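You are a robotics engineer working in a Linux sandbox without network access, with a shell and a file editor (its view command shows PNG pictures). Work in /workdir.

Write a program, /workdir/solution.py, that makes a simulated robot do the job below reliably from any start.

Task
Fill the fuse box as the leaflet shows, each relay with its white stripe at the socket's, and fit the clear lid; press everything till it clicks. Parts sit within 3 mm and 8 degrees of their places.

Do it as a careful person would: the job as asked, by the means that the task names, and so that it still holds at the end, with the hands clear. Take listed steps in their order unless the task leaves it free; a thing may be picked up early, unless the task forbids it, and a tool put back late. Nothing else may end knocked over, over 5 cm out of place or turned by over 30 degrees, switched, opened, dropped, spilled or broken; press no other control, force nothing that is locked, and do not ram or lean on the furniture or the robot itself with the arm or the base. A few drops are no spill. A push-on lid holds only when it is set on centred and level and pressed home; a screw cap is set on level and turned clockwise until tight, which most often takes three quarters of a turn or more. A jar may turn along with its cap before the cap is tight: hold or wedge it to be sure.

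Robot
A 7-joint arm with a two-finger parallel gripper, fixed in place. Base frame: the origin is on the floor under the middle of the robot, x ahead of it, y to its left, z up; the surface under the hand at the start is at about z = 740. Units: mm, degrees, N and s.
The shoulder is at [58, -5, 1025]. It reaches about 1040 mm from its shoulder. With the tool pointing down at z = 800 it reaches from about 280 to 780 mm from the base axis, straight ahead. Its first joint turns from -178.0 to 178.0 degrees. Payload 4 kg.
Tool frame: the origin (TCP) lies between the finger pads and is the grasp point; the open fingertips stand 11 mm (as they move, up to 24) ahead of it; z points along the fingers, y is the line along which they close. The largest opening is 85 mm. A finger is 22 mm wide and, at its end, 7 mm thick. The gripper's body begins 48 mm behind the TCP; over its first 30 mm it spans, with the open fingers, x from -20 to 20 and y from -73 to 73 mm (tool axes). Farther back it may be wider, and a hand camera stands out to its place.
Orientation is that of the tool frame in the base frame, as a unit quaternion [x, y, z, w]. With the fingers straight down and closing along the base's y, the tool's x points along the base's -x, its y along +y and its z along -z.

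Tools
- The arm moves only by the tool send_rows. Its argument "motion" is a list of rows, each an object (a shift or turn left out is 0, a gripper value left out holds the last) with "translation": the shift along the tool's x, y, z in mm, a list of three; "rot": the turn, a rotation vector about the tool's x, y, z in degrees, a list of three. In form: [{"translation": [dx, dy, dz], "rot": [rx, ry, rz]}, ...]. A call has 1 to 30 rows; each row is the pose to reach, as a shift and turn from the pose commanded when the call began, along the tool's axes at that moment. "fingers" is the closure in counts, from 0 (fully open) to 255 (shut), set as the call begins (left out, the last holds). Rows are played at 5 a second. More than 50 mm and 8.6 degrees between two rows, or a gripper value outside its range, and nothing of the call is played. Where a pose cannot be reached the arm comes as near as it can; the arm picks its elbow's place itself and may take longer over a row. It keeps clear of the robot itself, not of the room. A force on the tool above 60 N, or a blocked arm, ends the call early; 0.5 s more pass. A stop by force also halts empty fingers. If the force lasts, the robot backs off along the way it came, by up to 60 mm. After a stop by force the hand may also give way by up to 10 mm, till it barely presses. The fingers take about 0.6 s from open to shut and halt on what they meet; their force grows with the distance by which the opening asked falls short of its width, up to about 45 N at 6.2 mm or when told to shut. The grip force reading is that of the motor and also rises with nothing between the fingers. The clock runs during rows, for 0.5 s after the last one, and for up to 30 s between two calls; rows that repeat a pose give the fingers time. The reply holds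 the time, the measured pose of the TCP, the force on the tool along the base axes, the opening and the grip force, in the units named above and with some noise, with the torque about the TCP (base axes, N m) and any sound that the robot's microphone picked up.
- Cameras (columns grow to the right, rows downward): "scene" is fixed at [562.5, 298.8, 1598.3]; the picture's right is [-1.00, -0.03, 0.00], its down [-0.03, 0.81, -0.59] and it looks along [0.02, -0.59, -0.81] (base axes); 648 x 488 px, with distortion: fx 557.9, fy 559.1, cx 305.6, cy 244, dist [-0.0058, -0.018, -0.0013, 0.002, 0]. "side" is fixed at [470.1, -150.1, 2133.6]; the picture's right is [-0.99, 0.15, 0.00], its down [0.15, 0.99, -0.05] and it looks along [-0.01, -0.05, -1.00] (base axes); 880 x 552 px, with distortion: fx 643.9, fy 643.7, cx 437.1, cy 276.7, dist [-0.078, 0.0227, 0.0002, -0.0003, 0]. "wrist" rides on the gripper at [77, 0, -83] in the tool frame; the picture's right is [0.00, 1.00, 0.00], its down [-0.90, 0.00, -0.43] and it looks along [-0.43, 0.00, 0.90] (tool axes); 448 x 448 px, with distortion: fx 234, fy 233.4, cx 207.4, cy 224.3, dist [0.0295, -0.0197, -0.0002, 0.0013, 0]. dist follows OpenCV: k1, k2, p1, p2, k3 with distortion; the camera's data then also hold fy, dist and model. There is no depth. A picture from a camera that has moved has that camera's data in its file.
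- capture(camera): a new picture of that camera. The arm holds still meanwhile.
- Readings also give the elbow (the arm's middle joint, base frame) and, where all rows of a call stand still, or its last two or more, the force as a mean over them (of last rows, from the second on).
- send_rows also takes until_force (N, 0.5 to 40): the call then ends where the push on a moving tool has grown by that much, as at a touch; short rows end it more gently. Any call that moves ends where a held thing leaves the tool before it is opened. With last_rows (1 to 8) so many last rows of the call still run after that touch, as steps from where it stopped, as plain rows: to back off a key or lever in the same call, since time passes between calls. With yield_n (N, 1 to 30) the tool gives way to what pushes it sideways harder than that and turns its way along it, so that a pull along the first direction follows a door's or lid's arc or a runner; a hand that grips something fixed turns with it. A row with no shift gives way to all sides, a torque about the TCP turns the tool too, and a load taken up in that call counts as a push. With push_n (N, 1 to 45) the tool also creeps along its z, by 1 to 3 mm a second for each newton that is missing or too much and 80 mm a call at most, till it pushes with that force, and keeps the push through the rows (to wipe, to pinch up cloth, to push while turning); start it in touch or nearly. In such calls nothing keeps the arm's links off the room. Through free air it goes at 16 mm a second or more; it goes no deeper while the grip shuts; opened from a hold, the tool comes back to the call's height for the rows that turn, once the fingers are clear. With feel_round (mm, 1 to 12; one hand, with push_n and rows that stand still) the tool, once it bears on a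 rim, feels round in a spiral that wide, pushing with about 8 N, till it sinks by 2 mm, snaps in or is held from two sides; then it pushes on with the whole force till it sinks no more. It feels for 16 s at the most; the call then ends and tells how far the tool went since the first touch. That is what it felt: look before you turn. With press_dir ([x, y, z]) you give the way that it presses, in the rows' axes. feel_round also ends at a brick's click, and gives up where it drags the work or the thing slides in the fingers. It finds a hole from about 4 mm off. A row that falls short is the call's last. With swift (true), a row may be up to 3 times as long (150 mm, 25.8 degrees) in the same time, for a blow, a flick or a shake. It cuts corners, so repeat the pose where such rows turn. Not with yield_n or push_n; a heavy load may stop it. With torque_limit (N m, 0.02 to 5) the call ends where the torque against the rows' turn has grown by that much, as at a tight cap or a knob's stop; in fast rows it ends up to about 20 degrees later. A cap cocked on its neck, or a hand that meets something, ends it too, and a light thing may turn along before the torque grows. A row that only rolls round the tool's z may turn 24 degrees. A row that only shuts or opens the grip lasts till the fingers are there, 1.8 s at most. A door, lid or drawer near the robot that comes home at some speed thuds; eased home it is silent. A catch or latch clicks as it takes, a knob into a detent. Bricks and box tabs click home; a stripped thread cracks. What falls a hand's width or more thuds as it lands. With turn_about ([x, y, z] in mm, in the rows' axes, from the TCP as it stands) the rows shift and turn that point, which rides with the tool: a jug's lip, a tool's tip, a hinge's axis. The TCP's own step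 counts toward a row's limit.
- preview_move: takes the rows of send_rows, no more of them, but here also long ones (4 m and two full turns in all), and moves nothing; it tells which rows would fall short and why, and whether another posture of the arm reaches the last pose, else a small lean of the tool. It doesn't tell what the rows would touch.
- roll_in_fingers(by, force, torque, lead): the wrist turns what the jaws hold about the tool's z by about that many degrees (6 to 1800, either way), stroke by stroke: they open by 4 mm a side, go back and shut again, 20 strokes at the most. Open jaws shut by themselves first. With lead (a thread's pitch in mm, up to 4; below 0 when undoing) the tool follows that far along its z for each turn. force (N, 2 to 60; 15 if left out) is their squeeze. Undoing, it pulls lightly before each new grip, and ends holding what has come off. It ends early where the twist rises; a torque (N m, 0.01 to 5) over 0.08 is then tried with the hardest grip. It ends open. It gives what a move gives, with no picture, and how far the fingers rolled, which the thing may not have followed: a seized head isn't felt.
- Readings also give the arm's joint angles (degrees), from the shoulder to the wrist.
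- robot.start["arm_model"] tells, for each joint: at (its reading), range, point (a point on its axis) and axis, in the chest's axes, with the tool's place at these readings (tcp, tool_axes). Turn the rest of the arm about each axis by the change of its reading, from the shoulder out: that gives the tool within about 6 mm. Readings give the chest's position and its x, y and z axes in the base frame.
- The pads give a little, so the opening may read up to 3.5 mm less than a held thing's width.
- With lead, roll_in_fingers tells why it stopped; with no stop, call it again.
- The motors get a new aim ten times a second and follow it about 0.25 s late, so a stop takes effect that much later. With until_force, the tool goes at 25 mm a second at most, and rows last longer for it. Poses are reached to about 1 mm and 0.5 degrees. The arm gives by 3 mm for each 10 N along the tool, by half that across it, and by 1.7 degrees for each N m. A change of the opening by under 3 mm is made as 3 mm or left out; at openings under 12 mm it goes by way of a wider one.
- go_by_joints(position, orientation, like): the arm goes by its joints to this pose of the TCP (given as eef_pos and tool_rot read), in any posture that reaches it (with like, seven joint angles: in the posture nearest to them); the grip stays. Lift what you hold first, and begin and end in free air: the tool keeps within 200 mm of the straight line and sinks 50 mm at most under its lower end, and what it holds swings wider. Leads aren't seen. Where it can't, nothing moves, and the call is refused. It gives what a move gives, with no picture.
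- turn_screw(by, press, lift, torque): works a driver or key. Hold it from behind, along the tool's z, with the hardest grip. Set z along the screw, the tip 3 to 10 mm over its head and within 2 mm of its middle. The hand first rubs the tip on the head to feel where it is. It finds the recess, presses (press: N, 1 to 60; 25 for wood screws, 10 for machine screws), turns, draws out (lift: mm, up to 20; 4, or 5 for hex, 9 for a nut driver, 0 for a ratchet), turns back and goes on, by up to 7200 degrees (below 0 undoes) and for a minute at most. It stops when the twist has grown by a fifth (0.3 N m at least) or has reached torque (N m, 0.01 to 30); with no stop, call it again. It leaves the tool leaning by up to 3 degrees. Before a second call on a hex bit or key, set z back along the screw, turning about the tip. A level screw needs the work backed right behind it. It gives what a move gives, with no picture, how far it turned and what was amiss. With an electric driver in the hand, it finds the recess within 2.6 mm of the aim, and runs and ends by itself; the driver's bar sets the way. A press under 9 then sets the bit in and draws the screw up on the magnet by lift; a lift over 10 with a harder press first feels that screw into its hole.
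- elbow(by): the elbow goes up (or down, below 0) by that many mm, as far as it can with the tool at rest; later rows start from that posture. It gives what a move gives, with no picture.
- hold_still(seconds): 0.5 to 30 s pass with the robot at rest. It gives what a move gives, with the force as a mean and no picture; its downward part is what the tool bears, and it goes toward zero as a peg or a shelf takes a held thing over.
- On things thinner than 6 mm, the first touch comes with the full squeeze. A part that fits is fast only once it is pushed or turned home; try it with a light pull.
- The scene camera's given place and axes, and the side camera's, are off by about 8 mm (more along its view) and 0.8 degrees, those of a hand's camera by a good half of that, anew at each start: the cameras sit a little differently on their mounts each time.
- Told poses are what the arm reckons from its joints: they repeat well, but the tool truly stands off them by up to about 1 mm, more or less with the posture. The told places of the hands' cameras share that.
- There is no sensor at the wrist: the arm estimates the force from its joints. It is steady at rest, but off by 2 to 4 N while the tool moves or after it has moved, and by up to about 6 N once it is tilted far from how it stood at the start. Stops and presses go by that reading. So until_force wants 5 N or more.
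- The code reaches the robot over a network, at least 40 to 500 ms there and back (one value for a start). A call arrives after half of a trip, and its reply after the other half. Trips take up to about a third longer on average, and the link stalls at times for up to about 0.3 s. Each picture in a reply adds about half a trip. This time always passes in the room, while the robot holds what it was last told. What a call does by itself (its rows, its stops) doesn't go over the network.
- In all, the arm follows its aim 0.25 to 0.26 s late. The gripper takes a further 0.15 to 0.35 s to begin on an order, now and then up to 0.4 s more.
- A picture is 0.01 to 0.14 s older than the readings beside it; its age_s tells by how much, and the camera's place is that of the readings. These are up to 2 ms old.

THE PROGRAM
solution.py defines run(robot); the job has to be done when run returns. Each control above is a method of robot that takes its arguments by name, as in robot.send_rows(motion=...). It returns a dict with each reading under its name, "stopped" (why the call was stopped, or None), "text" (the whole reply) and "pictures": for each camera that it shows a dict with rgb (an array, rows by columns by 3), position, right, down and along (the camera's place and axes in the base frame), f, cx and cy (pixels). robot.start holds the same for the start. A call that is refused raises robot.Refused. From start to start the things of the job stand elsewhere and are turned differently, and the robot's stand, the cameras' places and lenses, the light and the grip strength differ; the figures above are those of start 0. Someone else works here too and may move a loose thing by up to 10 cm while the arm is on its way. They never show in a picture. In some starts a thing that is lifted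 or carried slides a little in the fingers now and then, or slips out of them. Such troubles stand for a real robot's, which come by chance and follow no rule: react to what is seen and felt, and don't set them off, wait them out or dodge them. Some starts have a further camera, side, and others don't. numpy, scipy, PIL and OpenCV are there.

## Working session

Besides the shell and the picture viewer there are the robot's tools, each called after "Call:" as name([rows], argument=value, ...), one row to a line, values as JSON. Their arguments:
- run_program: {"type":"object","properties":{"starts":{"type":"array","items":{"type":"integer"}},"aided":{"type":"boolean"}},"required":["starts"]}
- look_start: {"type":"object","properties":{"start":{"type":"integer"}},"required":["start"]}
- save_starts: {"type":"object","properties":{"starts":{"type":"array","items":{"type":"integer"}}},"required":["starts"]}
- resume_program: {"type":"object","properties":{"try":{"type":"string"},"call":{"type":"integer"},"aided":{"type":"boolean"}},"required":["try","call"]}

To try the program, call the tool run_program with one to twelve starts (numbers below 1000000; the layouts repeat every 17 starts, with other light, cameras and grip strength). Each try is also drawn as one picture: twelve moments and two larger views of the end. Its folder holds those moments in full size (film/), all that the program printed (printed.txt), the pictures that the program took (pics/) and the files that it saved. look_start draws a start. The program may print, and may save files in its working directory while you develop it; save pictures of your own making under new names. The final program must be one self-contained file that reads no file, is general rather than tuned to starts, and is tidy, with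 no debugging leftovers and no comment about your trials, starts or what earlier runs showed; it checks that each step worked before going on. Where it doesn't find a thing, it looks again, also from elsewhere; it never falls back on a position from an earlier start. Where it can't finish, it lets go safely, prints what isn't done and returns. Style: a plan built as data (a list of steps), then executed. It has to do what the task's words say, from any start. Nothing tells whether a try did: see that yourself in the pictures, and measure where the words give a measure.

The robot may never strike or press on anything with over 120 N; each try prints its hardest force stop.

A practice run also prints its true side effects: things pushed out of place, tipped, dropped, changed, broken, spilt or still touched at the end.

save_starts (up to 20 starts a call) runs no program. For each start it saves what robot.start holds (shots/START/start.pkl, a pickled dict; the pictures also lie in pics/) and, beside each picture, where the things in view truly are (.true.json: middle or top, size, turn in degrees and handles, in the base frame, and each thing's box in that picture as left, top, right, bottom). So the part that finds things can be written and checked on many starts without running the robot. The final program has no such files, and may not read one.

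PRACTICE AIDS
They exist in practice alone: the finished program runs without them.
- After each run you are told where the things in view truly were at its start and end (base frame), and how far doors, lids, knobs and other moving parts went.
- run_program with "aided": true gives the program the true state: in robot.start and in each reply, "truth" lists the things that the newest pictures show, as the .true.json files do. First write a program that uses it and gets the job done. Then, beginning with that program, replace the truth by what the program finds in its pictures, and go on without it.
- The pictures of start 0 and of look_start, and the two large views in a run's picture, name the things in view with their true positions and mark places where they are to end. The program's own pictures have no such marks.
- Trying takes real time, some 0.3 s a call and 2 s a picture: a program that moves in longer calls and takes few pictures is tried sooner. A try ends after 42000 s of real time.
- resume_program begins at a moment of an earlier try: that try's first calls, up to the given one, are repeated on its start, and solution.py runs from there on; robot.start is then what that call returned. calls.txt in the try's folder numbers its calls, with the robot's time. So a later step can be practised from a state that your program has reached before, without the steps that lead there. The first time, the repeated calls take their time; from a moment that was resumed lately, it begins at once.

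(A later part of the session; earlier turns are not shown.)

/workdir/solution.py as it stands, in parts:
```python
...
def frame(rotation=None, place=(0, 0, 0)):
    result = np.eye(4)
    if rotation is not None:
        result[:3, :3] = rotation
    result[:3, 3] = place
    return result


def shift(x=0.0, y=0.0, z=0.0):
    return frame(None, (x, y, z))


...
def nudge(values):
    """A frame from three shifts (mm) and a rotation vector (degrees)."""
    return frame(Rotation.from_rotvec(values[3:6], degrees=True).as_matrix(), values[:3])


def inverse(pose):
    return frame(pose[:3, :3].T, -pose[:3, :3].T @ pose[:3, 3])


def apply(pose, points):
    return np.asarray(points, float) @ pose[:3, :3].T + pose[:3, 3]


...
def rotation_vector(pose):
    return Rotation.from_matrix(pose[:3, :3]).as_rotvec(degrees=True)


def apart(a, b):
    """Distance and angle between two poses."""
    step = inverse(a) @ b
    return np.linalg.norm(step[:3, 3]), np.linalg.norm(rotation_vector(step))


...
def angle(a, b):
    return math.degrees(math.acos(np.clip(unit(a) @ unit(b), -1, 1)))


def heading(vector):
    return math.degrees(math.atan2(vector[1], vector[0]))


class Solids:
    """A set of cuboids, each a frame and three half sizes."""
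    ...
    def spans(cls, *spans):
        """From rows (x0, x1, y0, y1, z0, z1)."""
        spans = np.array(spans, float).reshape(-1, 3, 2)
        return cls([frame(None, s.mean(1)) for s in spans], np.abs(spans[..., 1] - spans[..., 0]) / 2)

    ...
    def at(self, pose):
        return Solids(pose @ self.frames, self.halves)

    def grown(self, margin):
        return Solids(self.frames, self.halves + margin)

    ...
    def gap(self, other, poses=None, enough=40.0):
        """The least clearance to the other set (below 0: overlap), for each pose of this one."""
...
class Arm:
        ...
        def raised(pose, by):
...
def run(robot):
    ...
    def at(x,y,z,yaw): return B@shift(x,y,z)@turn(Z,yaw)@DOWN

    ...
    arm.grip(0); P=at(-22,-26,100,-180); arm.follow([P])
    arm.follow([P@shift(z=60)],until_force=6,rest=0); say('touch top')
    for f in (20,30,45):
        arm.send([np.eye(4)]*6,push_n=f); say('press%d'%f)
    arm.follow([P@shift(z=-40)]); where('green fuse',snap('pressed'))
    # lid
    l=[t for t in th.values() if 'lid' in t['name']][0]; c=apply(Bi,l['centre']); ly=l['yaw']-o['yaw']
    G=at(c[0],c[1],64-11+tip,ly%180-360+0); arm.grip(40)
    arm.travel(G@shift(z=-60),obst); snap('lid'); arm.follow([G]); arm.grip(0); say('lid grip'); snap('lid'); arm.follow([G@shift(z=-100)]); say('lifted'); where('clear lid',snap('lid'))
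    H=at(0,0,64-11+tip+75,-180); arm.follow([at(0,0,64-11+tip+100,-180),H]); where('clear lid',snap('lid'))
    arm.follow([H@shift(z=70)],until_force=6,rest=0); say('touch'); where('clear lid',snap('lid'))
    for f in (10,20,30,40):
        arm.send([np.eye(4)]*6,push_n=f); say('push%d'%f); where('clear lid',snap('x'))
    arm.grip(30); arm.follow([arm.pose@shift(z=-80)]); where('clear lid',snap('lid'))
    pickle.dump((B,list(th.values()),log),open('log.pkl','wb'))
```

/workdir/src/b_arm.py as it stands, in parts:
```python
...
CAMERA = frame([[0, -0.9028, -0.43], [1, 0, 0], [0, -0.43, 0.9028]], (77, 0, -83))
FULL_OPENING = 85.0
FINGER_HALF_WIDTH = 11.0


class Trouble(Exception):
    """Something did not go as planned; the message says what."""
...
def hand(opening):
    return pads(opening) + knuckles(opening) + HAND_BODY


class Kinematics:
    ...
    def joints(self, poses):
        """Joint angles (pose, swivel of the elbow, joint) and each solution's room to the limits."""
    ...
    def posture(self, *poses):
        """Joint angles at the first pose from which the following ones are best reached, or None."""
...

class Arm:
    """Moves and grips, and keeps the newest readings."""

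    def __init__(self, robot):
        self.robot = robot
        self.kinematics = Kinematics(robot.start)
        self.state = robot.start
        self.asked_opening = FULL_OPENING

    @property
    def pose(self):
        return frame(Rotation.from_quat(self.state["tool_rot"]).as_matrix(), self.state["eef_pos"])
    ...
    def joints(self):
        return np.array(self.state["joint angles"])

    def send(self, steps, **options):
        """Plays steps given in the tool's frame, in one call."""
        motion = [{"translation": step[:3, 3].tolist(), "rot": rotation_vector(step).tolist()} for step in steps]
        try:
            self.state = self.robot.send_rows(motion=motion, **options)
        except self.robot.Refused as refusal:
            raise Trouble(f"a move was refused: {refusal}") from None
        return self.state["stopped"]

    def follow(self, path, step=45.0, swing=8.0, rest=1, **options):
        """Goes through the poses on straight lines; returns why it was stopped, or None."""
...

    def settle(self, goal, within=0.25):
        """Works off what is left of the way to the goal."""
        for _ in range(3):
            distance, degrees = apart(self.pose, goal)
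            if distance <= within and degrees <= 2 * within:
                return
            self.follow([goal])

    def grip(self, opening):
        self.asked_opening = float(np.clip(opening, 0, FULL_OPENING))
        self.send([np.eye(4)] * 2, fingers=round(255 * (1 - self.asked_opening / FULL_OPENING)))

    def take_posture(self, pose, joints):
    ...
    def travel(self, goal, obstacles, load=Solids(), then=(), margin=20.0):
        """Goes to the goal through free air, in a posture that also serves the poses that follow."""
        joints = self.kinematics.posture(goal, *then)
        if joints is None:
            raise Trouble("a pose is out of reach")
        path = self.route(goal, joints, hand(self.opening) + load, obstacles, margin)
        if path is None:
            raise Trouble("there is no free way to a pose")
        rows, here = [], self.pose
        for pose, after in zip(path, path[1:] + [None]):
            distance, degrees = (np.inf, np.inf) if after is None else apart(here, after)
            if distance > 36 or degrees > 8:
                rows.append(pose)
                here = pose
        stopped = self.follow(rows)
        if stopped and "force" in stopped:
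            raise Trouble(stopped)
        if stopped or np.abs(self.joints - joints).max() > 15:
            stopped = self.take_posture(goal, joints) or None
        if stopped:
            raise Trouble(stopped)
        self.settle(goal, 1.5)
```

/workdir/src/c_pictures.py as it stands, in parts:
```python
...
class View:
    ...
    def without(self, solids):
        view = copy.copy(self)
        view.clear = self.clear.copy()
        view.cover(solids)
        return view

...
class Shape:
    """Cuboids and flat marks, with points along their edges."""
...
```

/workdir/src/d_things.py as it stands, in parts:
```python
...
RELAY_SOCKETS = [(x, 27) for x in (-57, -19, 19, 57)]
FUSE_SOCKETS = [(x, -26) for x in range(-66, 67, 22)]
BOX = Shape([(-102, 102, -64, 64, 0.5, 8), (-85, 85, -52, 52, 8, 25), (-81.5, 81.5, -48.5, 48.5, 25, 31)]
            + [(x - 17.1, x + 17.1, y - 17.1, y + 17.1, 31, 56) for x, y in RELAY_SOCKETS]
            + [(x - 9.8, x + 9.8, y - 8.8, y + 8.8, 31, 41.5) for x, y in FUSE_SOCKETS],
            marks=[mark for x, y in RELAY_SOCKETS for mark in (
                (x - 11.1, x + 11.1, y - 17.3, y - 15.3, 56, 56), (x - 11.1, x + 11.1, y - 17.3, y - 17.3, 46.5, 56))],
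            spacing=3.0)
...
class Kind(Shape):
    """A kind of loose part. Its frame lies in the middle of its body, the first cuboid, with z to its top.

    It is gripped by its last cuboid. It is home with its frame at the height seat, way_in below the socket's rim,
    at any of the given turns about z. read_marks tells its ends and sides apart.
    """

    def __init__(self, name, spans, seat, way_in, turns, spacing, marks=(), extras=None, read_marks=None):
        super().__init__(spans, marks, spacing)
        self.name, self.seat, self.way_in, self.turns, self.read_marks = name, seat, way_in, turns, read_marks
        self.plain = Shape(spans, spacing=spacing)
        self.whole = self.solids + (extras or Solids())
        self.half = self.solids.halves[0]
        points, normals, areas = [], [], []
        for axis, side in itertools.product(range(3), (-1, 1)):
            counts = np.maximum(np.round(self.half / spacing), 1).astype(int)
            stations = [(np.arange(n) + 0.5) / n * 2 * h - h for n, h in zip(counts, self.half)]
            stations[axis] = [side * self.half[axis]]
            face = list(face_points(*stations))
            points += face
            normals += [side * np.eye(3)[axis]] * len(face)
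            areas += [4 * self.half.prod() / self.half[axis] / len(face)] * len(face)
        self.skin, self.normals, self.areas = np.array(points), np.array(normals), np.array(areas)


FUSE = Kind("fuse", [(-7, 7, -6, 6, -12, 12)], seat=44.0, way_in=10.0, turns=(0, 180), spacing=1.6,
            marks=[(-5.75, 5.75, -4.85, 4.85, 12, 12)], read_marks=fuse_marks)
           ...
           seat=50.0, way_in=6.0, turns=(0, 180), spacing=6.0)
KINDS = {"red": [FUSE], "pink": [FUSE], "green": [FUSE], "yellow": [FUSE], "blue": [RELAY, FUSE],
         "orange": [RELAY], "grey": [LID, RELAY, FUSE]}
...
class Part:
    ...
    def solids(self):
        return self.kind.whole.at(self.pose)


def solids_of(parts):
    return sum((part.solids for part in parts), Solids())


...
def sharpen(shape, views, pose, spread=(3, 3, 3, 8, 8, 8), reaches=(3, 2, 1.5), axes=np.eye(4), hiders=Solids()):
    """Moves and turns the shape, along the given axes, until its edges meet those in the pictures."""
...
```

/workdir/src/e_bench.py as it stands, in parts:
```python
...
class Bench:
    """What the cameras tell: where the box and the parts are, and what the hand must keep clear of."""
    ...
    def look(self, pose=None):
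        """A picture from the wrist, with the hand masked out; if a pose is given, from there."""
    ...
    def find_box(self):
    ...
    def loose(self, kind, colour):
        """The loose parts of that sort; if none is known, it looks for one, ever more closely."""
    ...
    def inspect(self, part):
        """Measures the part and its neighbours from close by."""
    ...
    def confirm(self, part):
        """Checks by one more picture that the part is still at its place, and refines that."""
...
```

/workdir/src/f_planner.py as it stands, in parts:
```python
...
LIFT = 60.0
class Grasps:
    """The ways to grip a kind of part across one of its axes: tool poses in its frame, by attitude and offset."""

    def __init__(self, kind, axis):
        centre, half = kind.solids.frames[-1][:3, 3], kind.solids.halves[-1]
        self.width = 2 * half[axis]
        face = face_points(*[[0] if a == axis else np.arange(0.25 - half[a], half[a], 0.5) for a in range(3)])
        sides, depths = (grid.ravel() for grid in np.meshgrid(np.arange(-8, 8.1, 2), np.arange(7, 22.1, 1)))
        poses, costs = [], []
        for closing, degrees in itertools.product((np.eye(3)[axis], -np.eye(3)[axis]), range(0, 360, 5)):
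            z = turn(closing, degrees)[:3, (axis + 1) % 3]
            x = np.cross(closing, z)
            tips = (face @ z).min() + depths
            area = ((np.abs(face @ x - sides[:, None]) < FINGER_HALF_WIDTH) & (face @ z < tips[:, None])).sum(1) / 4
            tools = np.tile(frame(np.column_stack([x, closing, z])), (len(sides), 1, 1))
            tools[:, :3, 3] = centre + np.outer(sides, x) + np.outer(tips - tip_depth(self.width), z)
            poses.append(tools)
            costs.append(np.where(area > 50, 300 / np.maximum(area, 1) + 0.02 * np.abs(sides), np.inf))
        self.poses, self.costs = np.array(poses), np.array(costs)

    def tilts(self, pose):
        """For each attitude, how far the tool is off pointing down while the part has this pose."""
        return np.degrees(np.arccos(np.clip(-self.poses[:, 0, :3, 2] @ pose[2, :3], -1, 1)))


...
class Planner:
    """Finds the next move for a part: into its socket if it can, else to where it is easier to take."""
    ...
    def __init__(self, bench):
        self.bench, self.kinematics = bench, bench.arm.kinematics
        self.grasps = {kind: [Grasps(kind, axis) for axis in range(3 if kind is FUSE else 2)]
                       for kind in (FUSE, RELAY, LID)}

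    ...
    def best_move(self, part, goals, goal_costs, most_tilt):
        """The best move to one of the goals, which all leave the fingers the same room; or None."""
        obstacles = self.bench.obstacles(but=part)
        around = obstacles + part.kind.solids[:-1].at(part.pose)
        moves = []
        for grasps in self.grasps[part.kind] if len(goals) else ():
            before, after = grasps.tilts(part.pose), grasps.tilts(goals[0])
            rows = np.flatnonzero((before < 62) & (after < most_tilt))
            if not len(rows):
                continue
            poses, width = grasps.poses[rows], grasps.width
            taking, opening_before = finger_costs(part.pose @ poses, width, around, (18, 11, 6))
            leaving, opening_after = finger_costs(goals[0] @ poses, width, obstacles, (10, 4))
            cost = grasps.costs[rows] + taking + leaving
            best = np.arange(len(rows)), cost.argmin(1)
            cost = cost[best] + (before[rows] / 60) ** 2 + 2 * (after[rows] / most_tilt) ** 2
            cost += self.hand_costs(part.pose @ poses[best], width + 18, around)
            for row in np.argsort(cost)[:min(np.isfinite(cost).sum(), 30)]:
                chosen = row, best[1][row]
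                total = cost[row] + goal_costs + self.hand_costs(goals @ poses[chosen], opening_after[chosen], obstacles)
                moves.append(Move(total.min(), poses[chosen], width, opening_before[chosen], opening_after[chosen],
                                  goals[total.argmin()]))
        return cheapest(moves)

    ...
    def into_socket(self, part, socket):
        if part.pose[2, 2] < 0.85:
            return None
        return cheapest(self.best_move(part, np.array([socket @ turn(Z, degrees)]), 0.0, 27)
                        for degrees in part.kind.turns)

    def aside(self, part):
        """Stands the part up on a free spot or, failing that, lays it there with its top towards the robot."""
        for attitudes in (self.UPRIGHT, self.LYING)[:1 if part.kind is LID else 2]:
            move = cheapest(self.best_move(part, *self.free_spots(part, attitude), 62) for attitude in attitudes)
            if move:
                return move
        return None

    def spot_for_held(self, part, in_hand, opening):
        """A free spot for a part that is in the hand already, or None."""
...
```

```bash
cd /workdir && python - <<'E'
p='src/d_things.py'; s=open(p).read()
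s=s.replace('''    It is gripped by its last cuboid. It is home with its frame at the height seat, way_in below the socket's rim,
    at any of the given turns about z. read_marks tells its ends and sides apart.
    """

    def __init__(self, name, spans, seat, way_in, turns, spacing, marks=(), extras=None, read_marks=None):
        super().__init__(spans, marks, spacing)
        self.name, self.seat, self.way_in, self.turns, self.read_marks = name, seat, way_in, turns, read_marks
        self.plain = Shape(spans, spacing=spacing)
        self.whole = self.solids + (extras or Solids())
''','''    It is home with its frame at the height seat, way_in below the socket's rim, at any of the given turns about z.
    A grip is a cuboid, the axis across which it is taken and an extra cost. read_marks tells its sides apart.
    """

    def __init__(self, name, spans, seat, way_in, turns, grips, spacing, marks=(), pins=(), read_marks=None):
        super().__init__(spans, marks, spacing)
        self.name, self.seat, self.way_in, self.turns, self.grips = name, seat, way_in, turns, grips
        self.read_marks = read_marks
        self.plain = Shape(spans, spacing=spacing)
        self.whole = Solids.spans(*spans, *pins)
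''')
old=s[s.index('FUSE = Kind("fuse"'):s.index("KINDS = {")]
s=s.replace(old,'''FUSE_BODY = (-7, 7, -6, 6, -12, 12)
RELAY_BODY = (-14, 14, -14, 14, -12.5, 12.5)
LID_HANDLE = (-23, 23, -7, 7, 24.2, 39.8)
FUSE = Kind("fuse", [FUSE_BODY], seat=44.0, way_in=10.0, turns=(0, 180), spacing=1.6,
            grips=[(FUSE_BODY, axis, 0) for axis in range(3)],
            marks=[(-5.75, 5.75, -4.85, 4.85, 12, 12)], read_marks=fuse_marks)
RELAY = Kind("relay", [RELAY_BODY], seat=56.3, way_in=12.0, turns=(0,), spacing=2.4,
             grips=[(RELAY_BODY, 0, 0), (RELAY_BODY, 1, 0), ((-10, 10, -10, 10, -23.5, 12.5), 2, 8)],
             marks=[(-11, 11, -14, -8.8, 12.5, 12.5), (-11, 11, -14, -14, 6.3, 12.5)],
             pins=[(-9.5, 9.5, -11.5, 9.5, -23.5, -12.5)], read_marks=relay_marks)
LID = Kind("lid", [(-85, 85, -52, 52, -24.2, 24.2), LID_HANDLE], seat=50.0, way_in=6.0, turns=(0, 180), spacing=6.0,
           grips=[(LID_HANDLE, 1, 0), (LID_HANDLE, 0, 1)])
''')
open(p,'w').write(s)
p='src/f_planner.py'; s=open(p).read()
s=s.replace('''    """The ways to grip a kind of part across one of its axes: tool poses in its frame, by attitude and offset."""

    def __init__(self, kind, axis):
        centre, half = kind.solids.frames[-1][:3, 3], kind.solids.halves[-1]
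''','''    """The ways to grip a cuboid of a part across one axis: tool poses in the part's frame, by attitude and offset."""

    def __init__(self, span, axis, extra_cost):
        cuboid = Solids.spans(span)
        centre, half = cuboid.frames[0, :3, 3], cuboid.halves[0]
''')
s=s.replace("self.poses, self.costs = np.array(poses), np.array(costs)","self.poses, self.costs = np.array(poses), np.array(costs) + extra_cost")
s=s.replace('''{kind: [Grasps(kind, axis) for axis in range(3 if kind is FUSE else 2)]
                       for kind in (FUSE, RELAY, LID)}''','''{kind: [Grasps(*grip) for grip in kind.grips] for kind in (FUSE, RELAY, LID)}''')
s=s.replace("cost[best] + (before[rows] / 60) ** 2 + 2 * (after[rows] / most_tilt) ** 2","cost[best] + 2 * before[rows] / 62 + 2.5 * after[rows] / most_tilt")
open(p,'w').write(s)

p='src/b_arm.py'; s=open(p).read()
s=s.replace('''        self.asked_opening = FULL_OPENING

''','''        self.asked_opening = FULL_OPENING
        self.clicks = 0

''',1)
s=s.replace('''        return self.state["stopped"]

    def follow''','''        self.clicks += any(word in str(self.state.get("heard")) for word in ("snap", "click"))
        return self.state["stopped"]

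    def follow''')
s=s.replace('''    def settle(self, goal, within=0.25):''','''    def move(self, *path):
        stopped = self.follow(path)
        if stopped:
            raise Trouble(stopped)

    def lower(self, goal, step):
        """Creeps towards the goal, step mm a row; returns whether it met something."""
        stopped = self.follow([goal], step, rest=0, until_force=TOUCH_FORCE)
        if stopped and "force" not in stopped:
            raise Trouble(stopped)
        return bool(stopped)

    def push(self, force, rows=6, **options):
        """Presses straight down with that force."""
        self.send([np.eye(4)] * rows, push_n=force, press_dir=(-self.pose[2, :3]).tolist(), **options)

    def settle(self, goal, within=0.25):''')
s=s.replace('''        self.asked_opening = float(np.clip(opening, 0, FULL_OPENING))
        self.send([np.eye(4)] * 2, fingers=round(255 * (1 - self.asked_opening / FULL_OPENING)))
''','''        opening = min(opening, FULL_OPENING)
        if opening != self.asked_opening:
            self.asked_opening = opening
            self.send([np.eye(4)] * 2, fingers=round(255 * (1 - opening / FULL_OPENING)))
''')
s=s.replace("FINGER_HALF_WIDTH = 11.0\n","FINGER_HALF_WIDTH = 11.0\nTOUCH_FORCE = 6.0\n")
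old=s[s.index('        if stopped and "force" in stopped:\n            raise Trouble(stopped)\n        if stopped or np.abs'):]
s=s.replace(old,'''        if stopped and ("force" in stopped or (len(load) and self.opening < 8)):
            raise Trouble(stopped)
        if stopped or not self.kinematics.serves(self.joints, goal, *then):
            stopped = self.take_posture(goal, joints)
        if stopped:
            raise Trouble(stopped)
        self.settle(goal, 1.5)
''')
s=s.replace('''

class Arm:''','''
    def serves(self, joints, *poses):
        """Whether these joint angles are a posture for the first pose from which the others can be reached."""
        q, room = self.joints(poses)
        misfit = np.abs(q[0] - joints).max(-1)
        return misfit.min() < 20 and room[:, misfit.argmin()].min() > 4


class Arm:''')
open(p,'w').write(s)
E
cat > src/g_job.py <<'E'


# ---------------------------------------------------------------- the job

@dataclass(frozen=True)
class Step:
    kind: Kind
    colour: str
    socket: tuple
    title: str


PLAN = [
    Step(RELAY, "grey", RELAY_SOCKETS[0], "grey relay into LAMP"),
    Step(RELAY, "blue", RELAY_SOCKETS[1], "blue relay into FAN"),
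    Step(RELAY, "grey", RELAY_SOCKETS[2], "grey relay into HORN"),
    Step(RELAY, "orange", RELAY_SOCKETS[3], "orange relay into A/C"),
    Step(FUSE, "yellow", FUSE_SOCKETS[0], "yellow 60 A fuse"),
    Step(FUSE, "red", FUSE_SOCKETS[1], "red 50 A fuse"),
    Step(FUSE, "green", FUSE_SOCKETS[2], "first green 40 A fuse"),
    Step(FUSE, "pink", FUSE_SOCKETS[3], "first pink 30 A fuse"),
    Step(FUSE, "green", FUSE_SOCKETS[4], "second green 40 A fuse"),
    Step(FUSE, "blue", FUSE_SOCKETS[5], "blue 20 A fuse"),
    Step(FUSE, "pink", FUSE_SOCKETS[6], "second pink 30 A fuse"),
    Step(LID, "grey", (0, 0), "clear lid"),
]
MOVES_PER_STEP = 12


@dataclass
class Hold:
    """A part in the fingers, and its pose in the tool's frame."""
    part: Part
    in_hand: np.ndarray
    width: float

    @property
    def load(self):
        return self.part.kind.whole.at(self.in_hand)

    def tool_for(self, pose):
        return pose @ inverse(self.in_hand)


class Job:
    def __init__(self, robot):
        self.arm = Arm(robot)
        self.bench = Bench(robot, self.arm)
        self.planner = Planner(self.bench)
        self.hold = None

    def socket(self, step, box=None):
        return (self.bench.box if box is None else box) @ shift(*step.socket, step.kind.seat)

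    def holding(self):
        return self.hold is not None and -3.5 < self.arm.opening - self.hold.width < 3

    def rise(self):
        """Goes straight up, as far as the arm reaches, until the hand and its load are in free air."""
        moving = hand(self.arm.opening) + (self.hold.load if self.holding() else Solids())
        obstacles = self.bench.obstacles(but=self.hold and self.hold.part)
        poses = np.array([raised(self.arm.pose, lift) for lift in range(0, 101, 10)])
        free = moving.gap(obstacles, poses) > 25
        reached = self.arm.kinematics.joints(poses)[1].max(1) > 2
        poses = poses[reached & (np.cumsum(free) <= 1)]
        if len(poses) > 1:
            self.arm.move(poses[-1])

    # ---- taking and leaving

    def pick(self, part, move):
        arm = self.arm
        tool = part.pose @ move.grasp
        arm.travel(raised(tool, LIFT), self.bench.obstacles(), then=[tool])
        arm.grip(move.opening_before)
        self.bench.confirm(part)
        tool = part.pose @ move.grasp
        arm.move(raised(tool, 24))
        arm.settle(raised(tool, 24), 0.5)
        if not arm.lower(tool, 3.0):
            arm.settle(tool, 0.5)
        elif apart(arm.pose, tool)[0] > 3:
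            raise Trouble("the fingers met something")
        arm.grip(0)
        if abs(arm.opening - move.width) > 1.3:
            arm.grip(move.opening_before)
            raise Trouble("the fingers did not close on it as expected")
        miss = inverse(tool) @ arm.pose
        grasp = move.grasp @ nudge(np.r_[miss[:3, 3], rotation_vector(miss)] * (1, 0, 1, 0, 1, 0))
        self.hold = Hold(part, inverse(grasp), move.width)
        arm.move(raised(arm.pose, LIFT))

    def carry(self, goal, height):
        """Takes the held part to that height over the goal, and looks at how it sits in the fingers there."""
        hold = self.hold
        tool = hold.tool_for(goal)
        self.arm.travel(raised(tool, LIFT), self.bench.obstacles(but=hold.part), hold.load, then=[tool])
        self.arm.move(raised(tool, height))
        if not self.holding():
            raise Trouble("it slipped out of the fingers")
        view = self.bench.look()
        tool = view.pose @ inverse(self.bench.mount)
        pose, support = sharpen(hold.part.kind, [view], tool @ hold.in_hand, (0.7, 0.1, 0.5, 0.1, 1.0, 0.1), axes=tool)
        hold.in_hand = inverse(tool) @ pose
        return view.without(hold.load.grown(2).at(tool))

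    def release(self, opening):
        self.hold.part.pose = self.arm.pose @ self.hold.in_hand
        self.arm.grip(opening)
        self.hold = None
        self.arm.move(raised(self.arm.pose, LIFT))

    def put_down(self, goal, opening):
        self.carry(goal, 40)
        tool = self.hold.tool_for(goal)
        self.arm.move(raised(tool, 6))
        if not self.arm.lower(raised(tool, -8), 0.8):
            raise Trouble("the board was not felt under it")
        self.release(opening)

    # ---- fitting

    def press_home(self, socket):
        """Sets the held part into the socket and presses; returns whether it clicked, or None if it did not go in."""
        arm, kind = self.arm, self.hold.part.kind
        tool, clicks = self.hold.tool_for(socket), arm.clicks

        def sunk():
            return kind.way_in - (arm.pose[2, 3] - tool[2, 3])

        arm.move(raised(tool, kind.way_in + 4))
        arm.settle(raised(tool, kind.way_in + 4), 0.3)
        arm.lower(raised(tool, -3), 1.0)
        if sunk() < 2:
            arm.push(12, rows=3, feel_round=4)
        for force in (15, 25, 35, 45):
            if arm.clicks > clicks:
                break
            if force > 15 and sunk() < 2.5:
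                return None
            arm.push(force)
        arm.follow([arm.pose], rest=0)
        return arm.clicks > clicks

    def insert(self, step, move):
        part = self.hold.part
        turned = inverse(self.socket(step)) @ move.goal
        for _ in range(3):
            view = self.carry(move.goal, step.kind.way_in + 22)
            socket = self.socket(step, self.bench.box_in(view)) @ turned
            clicked = self.press_home(socket)
            if clicked is not None:
                break
            self.arm.move(raised(self.arm.pose, LIFT - step.kind.way_in))
        else:
            raise Trouble("it does not go into its socket")
        self.release(move.opening_after)
        if not clicked:
            raise Trouble("it did not click")
        part.pose, part.fitted = move.goal, True

    def advance(self, step, attempt):
        """Moves a part for this step once; returns whether the step is done."""
        shoulder = self.arm.kinematics.shoulder
        parts = sorted(self.bench.loose(step.kind, step.colour),
                       key=lambda part: np.linalg.norm(part.place - shoulder) - 200 * part.pose[2, 2])
        part = parts[attempt % len(parts)]
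        self.bench.inspect(part)
        move = self.planner.into_socket(part, self.socket(step))
        if move:
            self.pick(part, move)
            self.insert(step, move)
            return True
        move = self.planner.aside(part)
        if not move:
            raise Trouble("there is no way to grip it")
        self.pick(part, move)
        self.put_down(move.goal, move.opening_after)
        return False

    def recover(self):
        """Gets the hand empty and into free air."""
        self.rise()
        if self.holding():
            opening = self.hold.width + 10
            spot = self.planner.spot_for_held(self.hold.part, self.hold.in_hand, opening)
            if spot is not None:
                self.put_down(spot, opening)
        elif self.hold:
            self.bench.parts.remove(self.hold.part)
            self.hold = None

    def do(self, step):
        troubles = 0
        for _ in range(MOVES_PER_STEP):
            try:
                if self.advance(step, troubles // 3):
                    return
            except Trouble as trouble:
                print(f"{step.title}: {trouble}")
                troubles += 1
                self.recover()
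        raise Trouble("too many tries")


def run(robot):
    job = Job(robot)
    left = list(PLAN)
    try:
        job.bench.find_box()
        while left:
            job.do(left[0])
            print(f"done: {left.pop(0).title}")
    except Trouble as trouble:
        print(f"stopped: {trouble}; not done: {', '.join(step.title for step in left)}")
E
cat >> src/e_bench.py <<'E'

    def box_in(self, view):
        """The box's frame as this picture has it, which cancels the arm's error in this posture."""
        fitted = solids_of(part for part in self.parts if part.fitted)
        box, support = sharpen(BOX, [view.without(fitted.grown(1))], self.box, (0.6, 0.6, 0.3, 0.01, 0.01, 0.1), (2, 1.5, 1.5))
        return box
E
cat > dev/trace.py <<'E'


# ---- dev trace (not part of the final program)
import pickle, time, traceback
_LOG = open("trace.txt", "w"); _T = {}; _PK = []
def _say(*a):
    print(f"[{_T['arm'].state['time_s']:.0f}]" if 'arm' in _T else '', *a, file=_LOG, flush=True)
def _f(v): return '(' + ','.join(f'{x:.1f}' for x in np.ravel(v)) + ')'
def _inbox(p):
    b = _T['job'].bench.box
    return p if b is None else apply(inverse(b), p)
def _cen(kind, pose): return apply(pose, {'fuse': (0, 0, 0), 'relay': (0, 0, -5.5), 'lid': (0, 0, 7.8)}[kind.name])
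def _err(kind, colour, pose):
    name = {'lid': 'clear lid'}.get(kind.name, f'{colour} {kind.name}').replace('grey fuse', 'white fuse')
    c = _cen(kind, pose); L = [t for t in _T.get('truth', []) if t['name'] == name]
    s = f"{name} {_f(_inbox(c))} tilt {angle(pose[:3, 2], Z):.0f}"
    if L:
        t = min(L, key=lambda t: np.linalg.norm(t['centre'] - c))
        s += f" ERR {_f((c - t['centre']) @ _T['job'].bench.box[:3, :3])} tilt {t['tilt']} yaw {(heading(pose[:3, 0]) - t['yaw'] + 90) % 180 - 90:.0f}"
    return s
def _wrap(cls, name, after=None, before=None):
    f = getattr(cls, name)
    def g(self, *a, **k):
        if before: before(self, *a, **k)
        try: r = f(self, *a, **k)
        except Trouble as e:
            if not getattr(e, 'said', 0): _say('TROUBLE in', name, e); e.said = 1
            raise
        if after: after(self, r, *a, **k)
        return r
    setattr(cls, name, g)
class _Robot:
    def __init__(s, r): s.r = r; s.start = r.start; s.Refused = r.Refused; s.n = 0
    def __getattr__(s, n):
        def call(**k):
            out = getattr(s.r, n)(**k); s.n += 1
            if n == 'capture':
                _T['truth'] = out.get('truth', []); _T['pic'] = out; _T['npic'] = _T.get('npic', 0) + 1
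            elif out.get('heard') or out.get('stopped') or n != 'send_rows' or 'push_n' in k:
                _say('   ', f'#{s.n}', n, {a: b for a, b in k.items() if a in ('push_n', 'feel_round', 'until_force')}, _f(_inbox(out['eef_pos'])), 'F', _f(out['wrist_force']), 'op', out['opening'], out.get('heard', ''), (out['stopped'] or '')[:70])
            return out
        return call
def _hold(tag):
    def f(job, r, *a, **k):
        h = job.hold
        if h: _say('  ', tag, f"#{job.arm.robot.n} pic{_T['npic']}", _err(h.part.kind, h.part.colour, job.arm.pose @ h.in_hand), 'op', job.arm.opening, 'shift', _f(h.in_hand[:3, 3] - _T['ih'][:3, 3]), f"{apart(h.in_hand, _T['ih'])[1]:.1f}")
        if h: _PK.append(dict(tag=tag, pic=_T['pic'], view=r.pose, tool=job.arm.pose, mount=job.bench.mount, ih=_T['ih'], fit=h.in_hand, kind=h.part.kind.name, colour=h.part.colour, opening=job.arm.opening, tint=job.bench.board_tint, box=job.bench.box, n=_T['npic']))
    return f
def _picked(job, r, part, move): _T['ih'] = job.hold.in_hand.copy()
_wrap(Job, '__init__', lambda j, r, *a: _T.update(job=j, arm=j.arm))
_wrap(Bench, 'fit_box', lambda b, r, *a: _say('fit_box', f'{r:.2f}', _f(b.box[:3, 3]), f'{heading(b.box[:, 0]):.2f}', 'mount', _f((inverse(CAMERA) @ b.mount)[:3, 3]), _f(rotation_vector(inverse(CAMERA) @ b.mount))))
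_wrap(Bench, 'find_box', lambda b, r: [_say('   found', p, _f(_inbox(_cen(p.kind, p.pose))), f'{angle(p.pose[:3, 2], Z):.0f}') for p in b.parts] + [_say('clutter', _f(_inbox(c[:3, 3])), _f(h)) for c, h in zip(b.clutter.frames, b.clutter.halves)])
_wrap(Bench, 'survey', lambda b, r, l: _say('SURVEY', [f'{p}{_f(_inbox(p.place))}' for p in b.parts if not p.fitted]))
_wrap(Bench, 'inspect', lambda b, r, p: _say('  inspect', f"#{b.robot.n} pic{_T['npic']}", _err(p.kind, p.colour, p.pose), len(b.parts)))
_wrap(Bench, 'confirm', lambda b, r, p: _say('  confirm', f"pic{_T['npic']}", _err(p.kind, p.colour, p.pose)))
_wrap(Bench, 'box_in', lambda b, r, v: _say('   box_in', _f((inverse(b.box) @ r)[:3, 3])))
_wrap(Job, 'pick', _picked, lambda j, p, m: _say('  pick', f"cost {m.cost:.1f} w {m.width} op {m.opening_before} tilt {angle((p.pose @ m.grasp)[:3, 2], -Z):.0f}>{angle((m.goal @ m.grasp)[:3, 2], -Z):.0f} to {_f(_inbox(m.goal[:3, 3]))} up {m.goal[2, 2]:.0f}"))
_wrap(Job, 'carry', _hold('carry'))
_wrap(Job, 'release', None, lambda j, o: _say('  release', _f(_inbox(_cen(j.hold.part.kind, j.arm.pose @ j.hold.in_hand)))))
_wrap(Job, 'press_home', lambda j, r, s: _say('  press_home', r, _f(apply(inverse(j.bench.box), (j.arm.pose @ j.hold.in_hand)[:3, 3] - s[:3, 3] + j.bench.box[:3, 3]))))
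_wrap(Job, 'do', None, lambda j, s: _say('STEP', s.title))
_wrap(Job, 'advance'); _wrap(Job, 'recover'); _wrap(Arm, 'travel')
_run = run
def run(robot):
    t = time.process_time(); r = _Robot(robot)
    try: _run(r)
    except Exception:
        _say(traceback.format_exc()); print(traceback.format_exc()[-600:])
    print(f"calls {r.n} pictures {_T.get('npic')} cpu {time.process_time() - t:.0f}")
    pickle.dump(_PK, open('holds.pkl', 'wb'))
E
cat > dev/build.sh <<'E'
#!/bin/sh
cd /workdir
if [ "$1" = final ]; then cat src/*.py > solution.py; else cat src/*.py dev/trace.py > solution.py; fi
python -m py_compile solution.py && wc -l solution.py
E
chmod +x dev/build.sh; dev/build.sh; (python dev/plan_test.py 1 2 > /tmp/a.txt &  python dev/plan_test.py 8 15 > /tmp/b.txt; wait); cat /tmp/a.txt /tmp/b.txt
```

```text
1553 solution.py
1: grr[2 0>0] blr[5 40>40@-50,-125][2 0>0] grr[17 55>35@-100,-125L][5 40>50@-100,-125][2 0>0] orr[2 0>0] yef[9 55>35@250,-125][2 0>0] ref[9 30>60@50,-125][4 0>0] grf[11 30>60@50,-125][4 0>0] pif[9 30>60@50,-125][4 0>0] grf[4 0>0] blf[12 30>60@300,-90][4 0>0] pif[2 0>0@300,-30L][10 40>50@300,-30][4 0>0] grl[6 20>20] 17s
2: grr[4 10>10] blr[6 30>50@-100,-125][6 15>15] grr[12 20>20@-100,-125L][5 45>45@-100,-125][5 10>10] orr[4 0>0] yef[9 30>60@50,-125][2 0>0] ref[4 5>5@50,-125L][9 30>60@50,-125][4 0>0] grf[9 30>60@200,-125][4 0>0] pif[9 30>60@150,-90][4 0>0] grf[9 30>60@200,-90][4 0>0] blf[3 0>0@200,-90L][9 40>50@200,-90][4 0>0] pif[5 15>15@200,-90L][9 40>50@200,-90][4 0>0] grl[7 25>25] 21s
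8: grr[2 0>0] blr[1 0>0@-100,-125L][5 40>50@-100,-125][2 0>0] grr[19 60>30@-100,-125L][5 40>50@-100,-125][2 0>0] orr[2 0>0] yef[10 30>60@200,-90][2 0>0] ref[3 0>0@100,-125L][9 30>60@100,-125][4 0>0] grf[9 55>35@150,-90][4 0>0] pif[12 35>55@150,-125 p6][4 0>0] grf[3 0>0@200,-90L][9 30>60@200,-90][4 0>0] blf[2 0>0@300,-30L][10 40>50@300,-30][4 0>0] pif[2 0>0@200,-90L][10 30>60@200,-90][4 0>0] grl[7 20>20] 26s
15: grr[7 20>60@50,-125][4 15>15] blr[5 50>40@-50,-125][8 15>15] grr[9 10>10] orr[8 10>10] yef[10 13>60@50,-125][3 5>5] ref[2 0>0@50,-125L][9 40>50@50,-125][5 5>5] grf[9 30>60@50,-125][4 0>0] pif[2 0>0@100,-125L][9 30>60@100,-125][4 0>0] grf[3 5>5@100,-125L][9 40>50@100,-125][4 0>0] blf[11 30>60@100,-125][4 0>0] pif[3 0>0@100,-125L][9 30>60@100,-125][4 0>0] grl[7 25>25] 22s
```

Call:
run_program(starts=[9], aided=true)

```text
start 9: the program ran to its end; ended at 360 s after 183 calls; force stops 0; side effects: fb relay2 is still touched; picture: runs/010_start9/film.png
truly, at the start (base frame, mm): grey relay middle [511.0, 395.0, 767.0], turned -90.0 degrees; blue relay middle [465.0, 215.0, 763.0], turned -180.0 degrees; grey relay middle [515.0, 468.0, 763.0], turned 2.0 degrees; orange relay middle [511.0, 335.0, 767.0], turned -90.0 degrees; yellow fuse middle [537.0, -104.0, 755.0], turned 22.0 degrees; red fuse middle [633.0, -14.0, 755.0], turned -78.0 degrees; green fuse middle [680.0, -157.0, 755.0], turned 89.0 degrees; pink fuse middle [497.0, -20.0, 755.0], turned 18.0 degrees; green fuse middle [536.0, -70.0, 761.0], turned -90.0 degrees; blue fuse middle [514.0, -240.0, 747.0], turned 108.0 degrees; pink fuse middle [565.0, -142.0, 755.0], turned -96.0 degrees; clear lid middle [612.0, 358.0, 781.0], turned 87.0 degrees; engine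 fuse box middle [611.0, 130.0, 777.0], turned -90.0 degrees; fuse box board middle [596.0, 130.0, 744.0], turned -90.0 degrees
truly, at the end (base frame, mm): grey relay middle [638.0, 187.0, 800.0], turned -90.0 degrees; blue relay middle [465.0, 215.0, 763.0], turned -177.0 degrees; grey relay middle [637.0, 185.0, 836.0], turned -90.0 degrees; orange relay middle [511.0, 335.0, 767.0], turned -90.0 degrees; yellow fuse middle [537.0, -104.0, 755.0], turned 22.0 degrees; red fuse middle [633.0, -14.0, 755.0], turned -78.0 degrees; green fuse middle [680.0, -157.0, 755.0], turned 89.0 degrees; pink fuse middle [497.0, -20.0, 755.0], turned 18.0 degrees; green fuse middle [536.0, -70.0, 761.0], turned -90.0 degrees; blue fuse middle [514.0, -240.0, 747.0], turned 108.0 degrees; pink fuse middle [565.0, -142.0, 755.0], turned -96.0 degrees; clear lid middle [612.0, 358.0, 781.0], turned 87.0 degrees; engine fuse box middle [611.0, 130.0, 777.0], turned -90.0 degrees; fuse box board middle [596.0, 130.0, 744.0], turned -90.0 degrees; fuse box leaflet middle [861.0, 130.0, 873.0], turned -90.0 degrees; white fuse middle [616.0, -70.0, 761.0], turned -90.0 degrees
grey relay into LAMP: the arm fell short
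grey relay into LAMP: it is not where it was
grey relay into LAMP: it is not where it was
grey relay into LAMP: the fingers did not close on it as expected
grey relay into LAMP: it is not where it was
grey relay into LAMP: the arm fell short
stopped: the arm fell short; not done: grey relay into LAMP, blue relay into FAN, grey relay into HORN, orange relay into A/C, yellow 60 A fuse, red 50 A fuse, first green 40 A fuse, first pink 30 A fuse, second green 40 A fuse, blue 20 A fuse, second pink 30 A fuse, clear lid
calls 183 pictures 51 cpu 36
```

```bash
cd /workdir && cut -c1-230 runs/010_start9/trace.txt | head -90
```

```text
[14]     #4 go_by_joints {} (507.7,103.0,1090.4) F (-0.9,0.0,-1.6) op 85.1  
[24] fit_box 0.89 (605.7,135.5,753.7) -90.10 mount (0.0,-0.0,-0.0) (-0.0,0.0,-0.0)
[41] fit_box 0.84 (609.8,129.9,748.6) -90.50 mount (3.8,-4.8,4.5) (-0.3,0.4,0.4)
[41] fit_box 0.50 (610.3,129.6,748.2) -90.74 mount (3.9,-4.9,5.2) (-0.3,0.3,0.7)
[50]     #23 go_by_joints {} (7.7,-225.6,197.0) F (0.1,-0.4,-1.4) op 85.1  
[58]     #28 go_by_joints {} (317.7,-218.3,197.2) F (0.2,0.7,-0.2) op 85.1  
[68]     #31 go_by_joints {} (322.0,-51.7,197.5) F (-1.3,0.9,-0.8) op 85.1  
[85] fit_box 0.46 (610.4,129.8,748.2) -90.26 mount (3.3,-5.4,5.6) (-0.4,0.5,0.2)
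[85]    found red fuse (143.4,21.8,6.0) 90
[85]    found pink fuse (272.4,-45.1,6.0) 90
[85]    found pink fuse (149.7,-113.6,6.0) 90
[85]    found green fuse (287.3,69.3,6.0) 90
[85]    found yellow fuse (234.1,-73.1,6.0) 90
[85]    found blue relay (-84.2,-145.7,14.0) 90
[85]    found blue fuse (370.3,-97.0,-2.0) 90
[85]    found orange relay (-204.0,-101.3,17.9) 0
[85]    found lid (-226.9,-0.5,32.0) 0
[85]    found grey relay (-264.9,-101.9,18.0) 0
[85]    found grey relay (-336.8,-96.3,14.0) 90
[85]    found grey fuse (199.5,5.0,12.0) 0
[85] clutter (-522.2,-26.1,50.5) (76.8,93.9,59.5)
[85] STEP grey relay into LAMP
[108]   inspect #47 pic21 grey relay (-264.6,-101.8,17.8) tilt 0 ERR (0.2,-1.2,-1.0) tilt 0 yaw 0 12
[108]   pick cost 2.0 w 28.0 op 46.0 tilt 0>0 to (-57.0,27.0,56.3) up 1
[119]   confirm pic22 grey relay (-264.7,-101.7,17.7) tilt 0 ERR (0.1,-1.1,-1.0) tilt 0 yaw -0
[129]    carry #58 pic23 grey relay (-56.8,26.5,84.7) tilt 1 ERR (-0.4,0.2,-1.0) tilt 0 yaw -0 op 28.2 shift (0.3,-0.0,0.3) 1.2
[129]    box_in (0.2,-0.3,-0.4)
[133]     #63 send_rows {'until_force': 6.0} (-56.3,26.9,90.8) F (-0.4,0.7,-0.4) op 28.2  stopped in row 15: the force on the tool changed by as much as was ask
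[137]     #64 send_rows {'push_n': 15} (-56.2,27.0,88.4) F (-5.0,-1.2,14.5) op 28.2  
[138]     #65 send_rows {'push_n': 25} (-56.7,26.9,83.6) F (-7.7,-1.0,23.5) op 28.2 snap 
[141]   press_home True (-1.2,0.0,0.3)
[141]   release (-58.0,26.7,50.7)
[144] TROUBLE in release the arm fell short
[164] TROUBLE in inspect it is not where it was
[179] TROUBLE in inspect it is not where it was
[192]   inspect #90 pic32 grey relay (-337.9,-97.3,13.9) tilt 90 ERR (-0.0,-0.5,-0.8) tilt 90 yaw -24 11
[192]   pick cost 9.9 w 36.0 op 54.0 tilt 0>0 to (-300.0,-125.0,14.0) up 0
[201]   confirm pic33 grey relay (-337.9,-97.2,13.9) tilt 90 ERR (-0.1,-0.3,-0.9) tilt 90 yaw -13
[214] TROUBLE in pick the fingers did not close on it as expected
[228] TROUBLE in inspect it is not where it was
[244]   inspect #117 pic39 grey relay (-282.3,-131.8,13.1) tilt 91 ERR (0.3,-0.2,-1.7) tilt 90 yaw -62 11
[244]   pick cost 1.8 w 28.0 op 46.0 tilt 1>0 to (-300.0,-125.0,14.0) up 0
[256]   confirm pic40 grey relay (-282.7,-132.2,12.9) tilt 91 ERR (-0.1,-0.6,-1.8) tilt 90 yaw -61
[275]    carry #132 pic41 grey relay (-305.1,-124.8,53.9) tilt 90 ERR (-0.5,-0.0,-1.8) tilt 89 yaw 68 op 28.2 shift (0.3,-0.0,0.4) 0.1
[276]     #134 send_rows {'until_force': 6.0} (-300.7,-125.4,28.9) F (-2.2,0.2,0.2) op 28.2  stopped in row 14: the force on the tool changed by as much as was ask
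[280]   release (-305.8,-125.4,12.6)
[294]   inspect #143 pic44 grey relay (-305.3,-125.9,13.0) tilt 90 ERR (0.4,-1.2,-1.8) tilt 90 yaw 11 11
[294]   pick cost 7.1 w 28.0 op 46.0 tilt 30>60 to (-300.0,-125.0,23.5) up 1
[301]   confirm pic45 grey relay (-306.1,-125.5,13.0) tilt 90 ERR (-0.5,-0.8,-1.8) tilt 90 yaw 11
[318]    carry #156 pic46 grey relay (-299.0,-124.9,58.1) tilt 0 ERR (0.6,0.8,-1.6) tilt 1 yaw 1 op 28.2 shift (-0.0,-0.0,0.1) 0.2
[320]     #158 send_rows {'until_force': 6.0} (-308.7,-139.5,32.1) F (-0.1,1.2,-0.2) op 28.2  stopped in row 14: the force on the tool changed by as much as was ask
[323]   release (-300.3,-124.8,17.1)
[337]   inspect #167 pic49 grey relay (-300.8,-125.9,17.2) tilt 1 ERR (0.9,-0.2,-1.6) tilt 0 yaw 0 12
[337]   pick cost 1.5 w 28.0 op 46.0 tilt 1>0 to (-57.0,27.0,56.3) up 1
[342]   confirm pic50 grey relay (-300.9,-126.0,17.1) tilt 1 ERR (0.8,-0.3,-1.7) tilt 0 yaw -0
[358]    carry #181 pic51 grey relay (-57.8,27.4,85.7) tilt 1 ERR (-0.5,0.0,-2.1) tilt 0 yaw 0 op 28.2 shift (0.1,-0.1,-0.0) 1.1
[358]    box_in (-0.1,-0.2,-0.8)
[359] TROUBLE in press_home the arm fell short
[360] TROUBLE in recover the arm fell short
```

View /workdir/runs/010_start9/film.png

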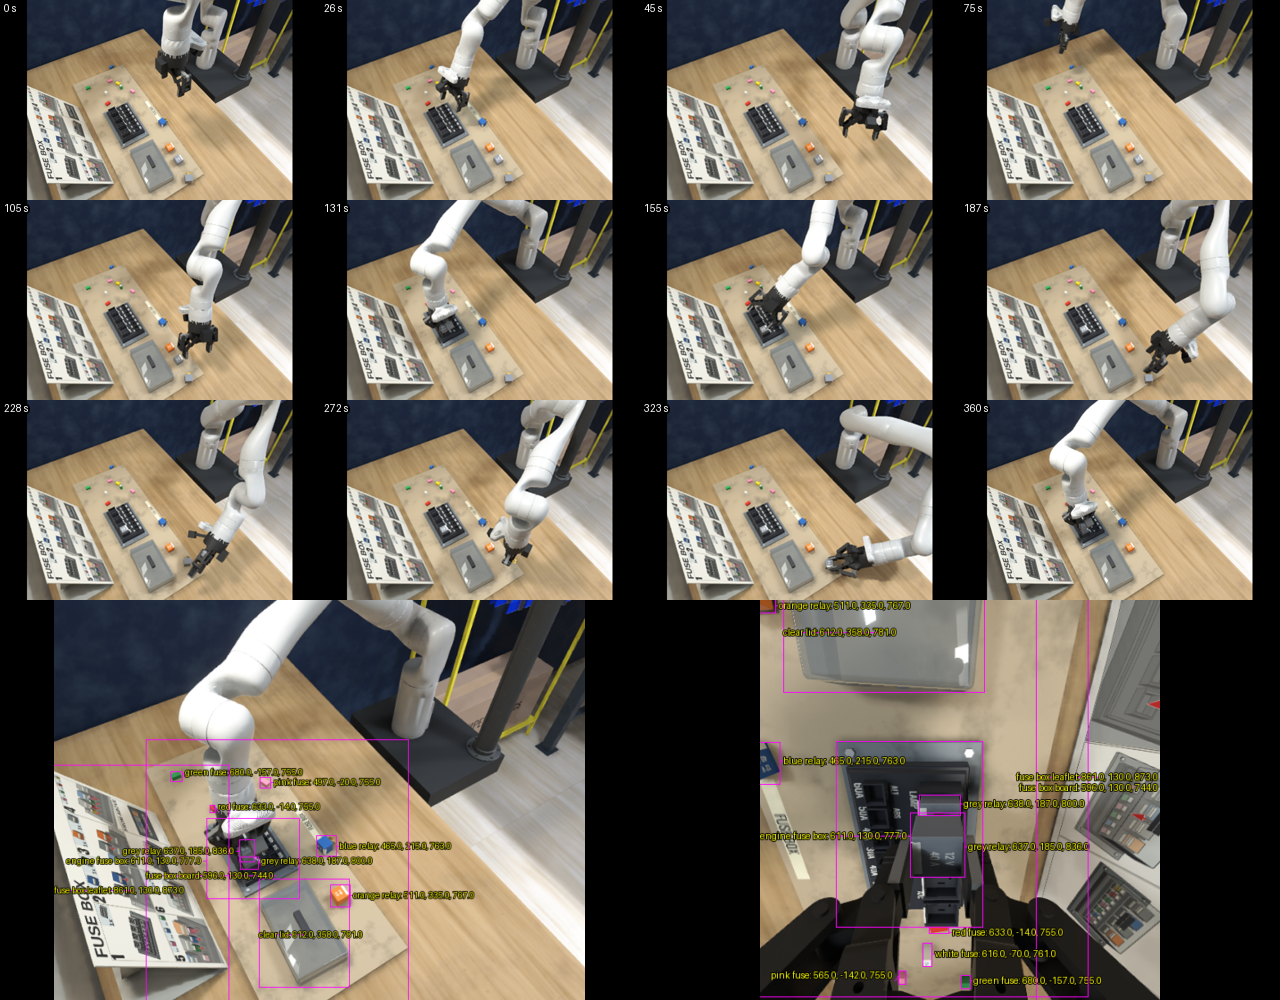

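```bash
cd /workdir && sed -n 60,72p runs/010_start9/calls.txt; cat src/a_geometry.py src/b_arm.py > solution.py; cat >> solution.py <<'E'

def run(robot):
    arm=Arm(robot)
    def say(t): print(t,arm.state['time_s'],arm.state['eef_pos'],arm.state['wrist_force'],arm.opening,arm.state['stopped'],arm.state['text'].split('chest axes')[-1][60:])
    say('start')
    arm.follow([arm.pose],rest=0); say('still')
    arm.grip(38); say('open')
    print(arm.follow([raised(arm.pose,60)])); say('rise')
    arm.send([np.eye(4)]*2); say('still')
E
```

```text
60 131.1 s send_rows
61 132.1 s send_rows
62 133.1 s send_rows
63 136.8 s send_rows
64 138.5 s send_rows
65 140.4 s send_rows
66 141.2 s send_rows
67 143.0 s send_rows
68 144.4 s send_rows
69 146.8 s send_rows
70 148.2 s send_rows
71 148.3 s capture
72 154.9 s send_rows
```

Call:
resume_program(try="010_start9", call=65)

```text
start 9: the program ran to its end; ended at 146 s after 4 calls; force stops 0; side effects: none; picture: runs/011_start9/film.png
truly, at the start (base frame, mm): grey relay middle [511.0, 395.0, 767.0], turned -90.0 degrees; blue relay middle [465.0, 215.0, 763.0], turned -180.0 degrees; grey relay middle [515.0, 468.0, 763.0], turned 2.0 degrees; orange relay middle [511.0, 335.0, 767.0], turned -90.0 degrees; yellow fuse middle [537.0, -104.0, 755.0], turned 22.0 degrees; red fuse middle [633.0, -14.0, 755.0], turned -78.0 degrees; green fuse middle [680.0, -157.0, 755.0], turned 89.0 degrees; pink fuse middle [497.0, -20.0, 755.0], turned 18.0 degrees; green fuse middle [536.0, -70.0, 761.0], turned -90.0 degrees; blue fuse middle [514.0, -240.0, 747.0], turned 108.0 degrees; pink fuse middle [565.0, -142.0, 755.0], turned -96.0 degrees; clear lid middle [612.0, 358.0, 781.0], turned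 87.0 degrees; engine fuse box middle [611.0, 130.0, 777.0], turned -90.0 degrees; fuse box board middle [596.0, 130.0, 744.0], turned -90.0 degrees
truly, at the end (base frame, mm): grey relay middle [638.0, 187.0, 800.0], turned -90.0 degrees; blue relay middle [465.0, 215.0, 763.0], turned -178.0 degrees; grey relay middle [515.0, 468.0, 763.0], turned 2.0 degrees; orange relay middle [511.0, 335.0, 767.0], turned -90.0 degrees; yellow fuse middle [537.0, -104.0, 755.0], turned 22.0 degrees; red fuse middle [633.0, -14.0, 755.0], turned -78.0 degrees; green fuse middle [680.0, -157.0, 755.0], turned 89.0 degrees; pink fuse middle [497.0, -20.0, 755.0], turned 18.0 degrees; green fuse middle [536.0, -70.0, 761.0], turned -90.0 degrees; blue fuse middle [514.0, -240.0, 747.0], turned 108.0 degrees; pink fuse middle [565.0, -142.0, 755.0], turned -96.0 degrees; clear lid middle [612.0, 358.0, 781.0], turned 87.0 degrees; engine fuse box middle [611.0, 130.0, 777.0], turned -90.0 degrees; fuse box board middle [596.0, 130.0, 744.0], turned -90.0 degrees; fuse box leaflet middle [861.0, 130.0, 873.0], turned -90.0 degrees; white fuse middle [616.0, -70.0, 761.0], turned -90.0 degrees
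start 140.4 [637.7, 186.3, 831.7] [-7.7, -1.0, 23.5] 28.2 None , 1.0]]
heard: snap
still 141.2 [637.7, 186.3, 831.7] [-7.6, -0.9, 23.5] 28.2 None , 1.0]]
open 143.4 [637.6, 186.3, 831.7] [-1.2, 1.4, -0.4] 37.8 None 
the arm fell short
rise 144.6 [638.0, 185.1, 875.9] [-0.2, 0.6, -0.1] 37.8 None 
still 145.7 [637.8, 185.4, 875.3] [-0.3, 0.5, -0.2] 37.8 None
```

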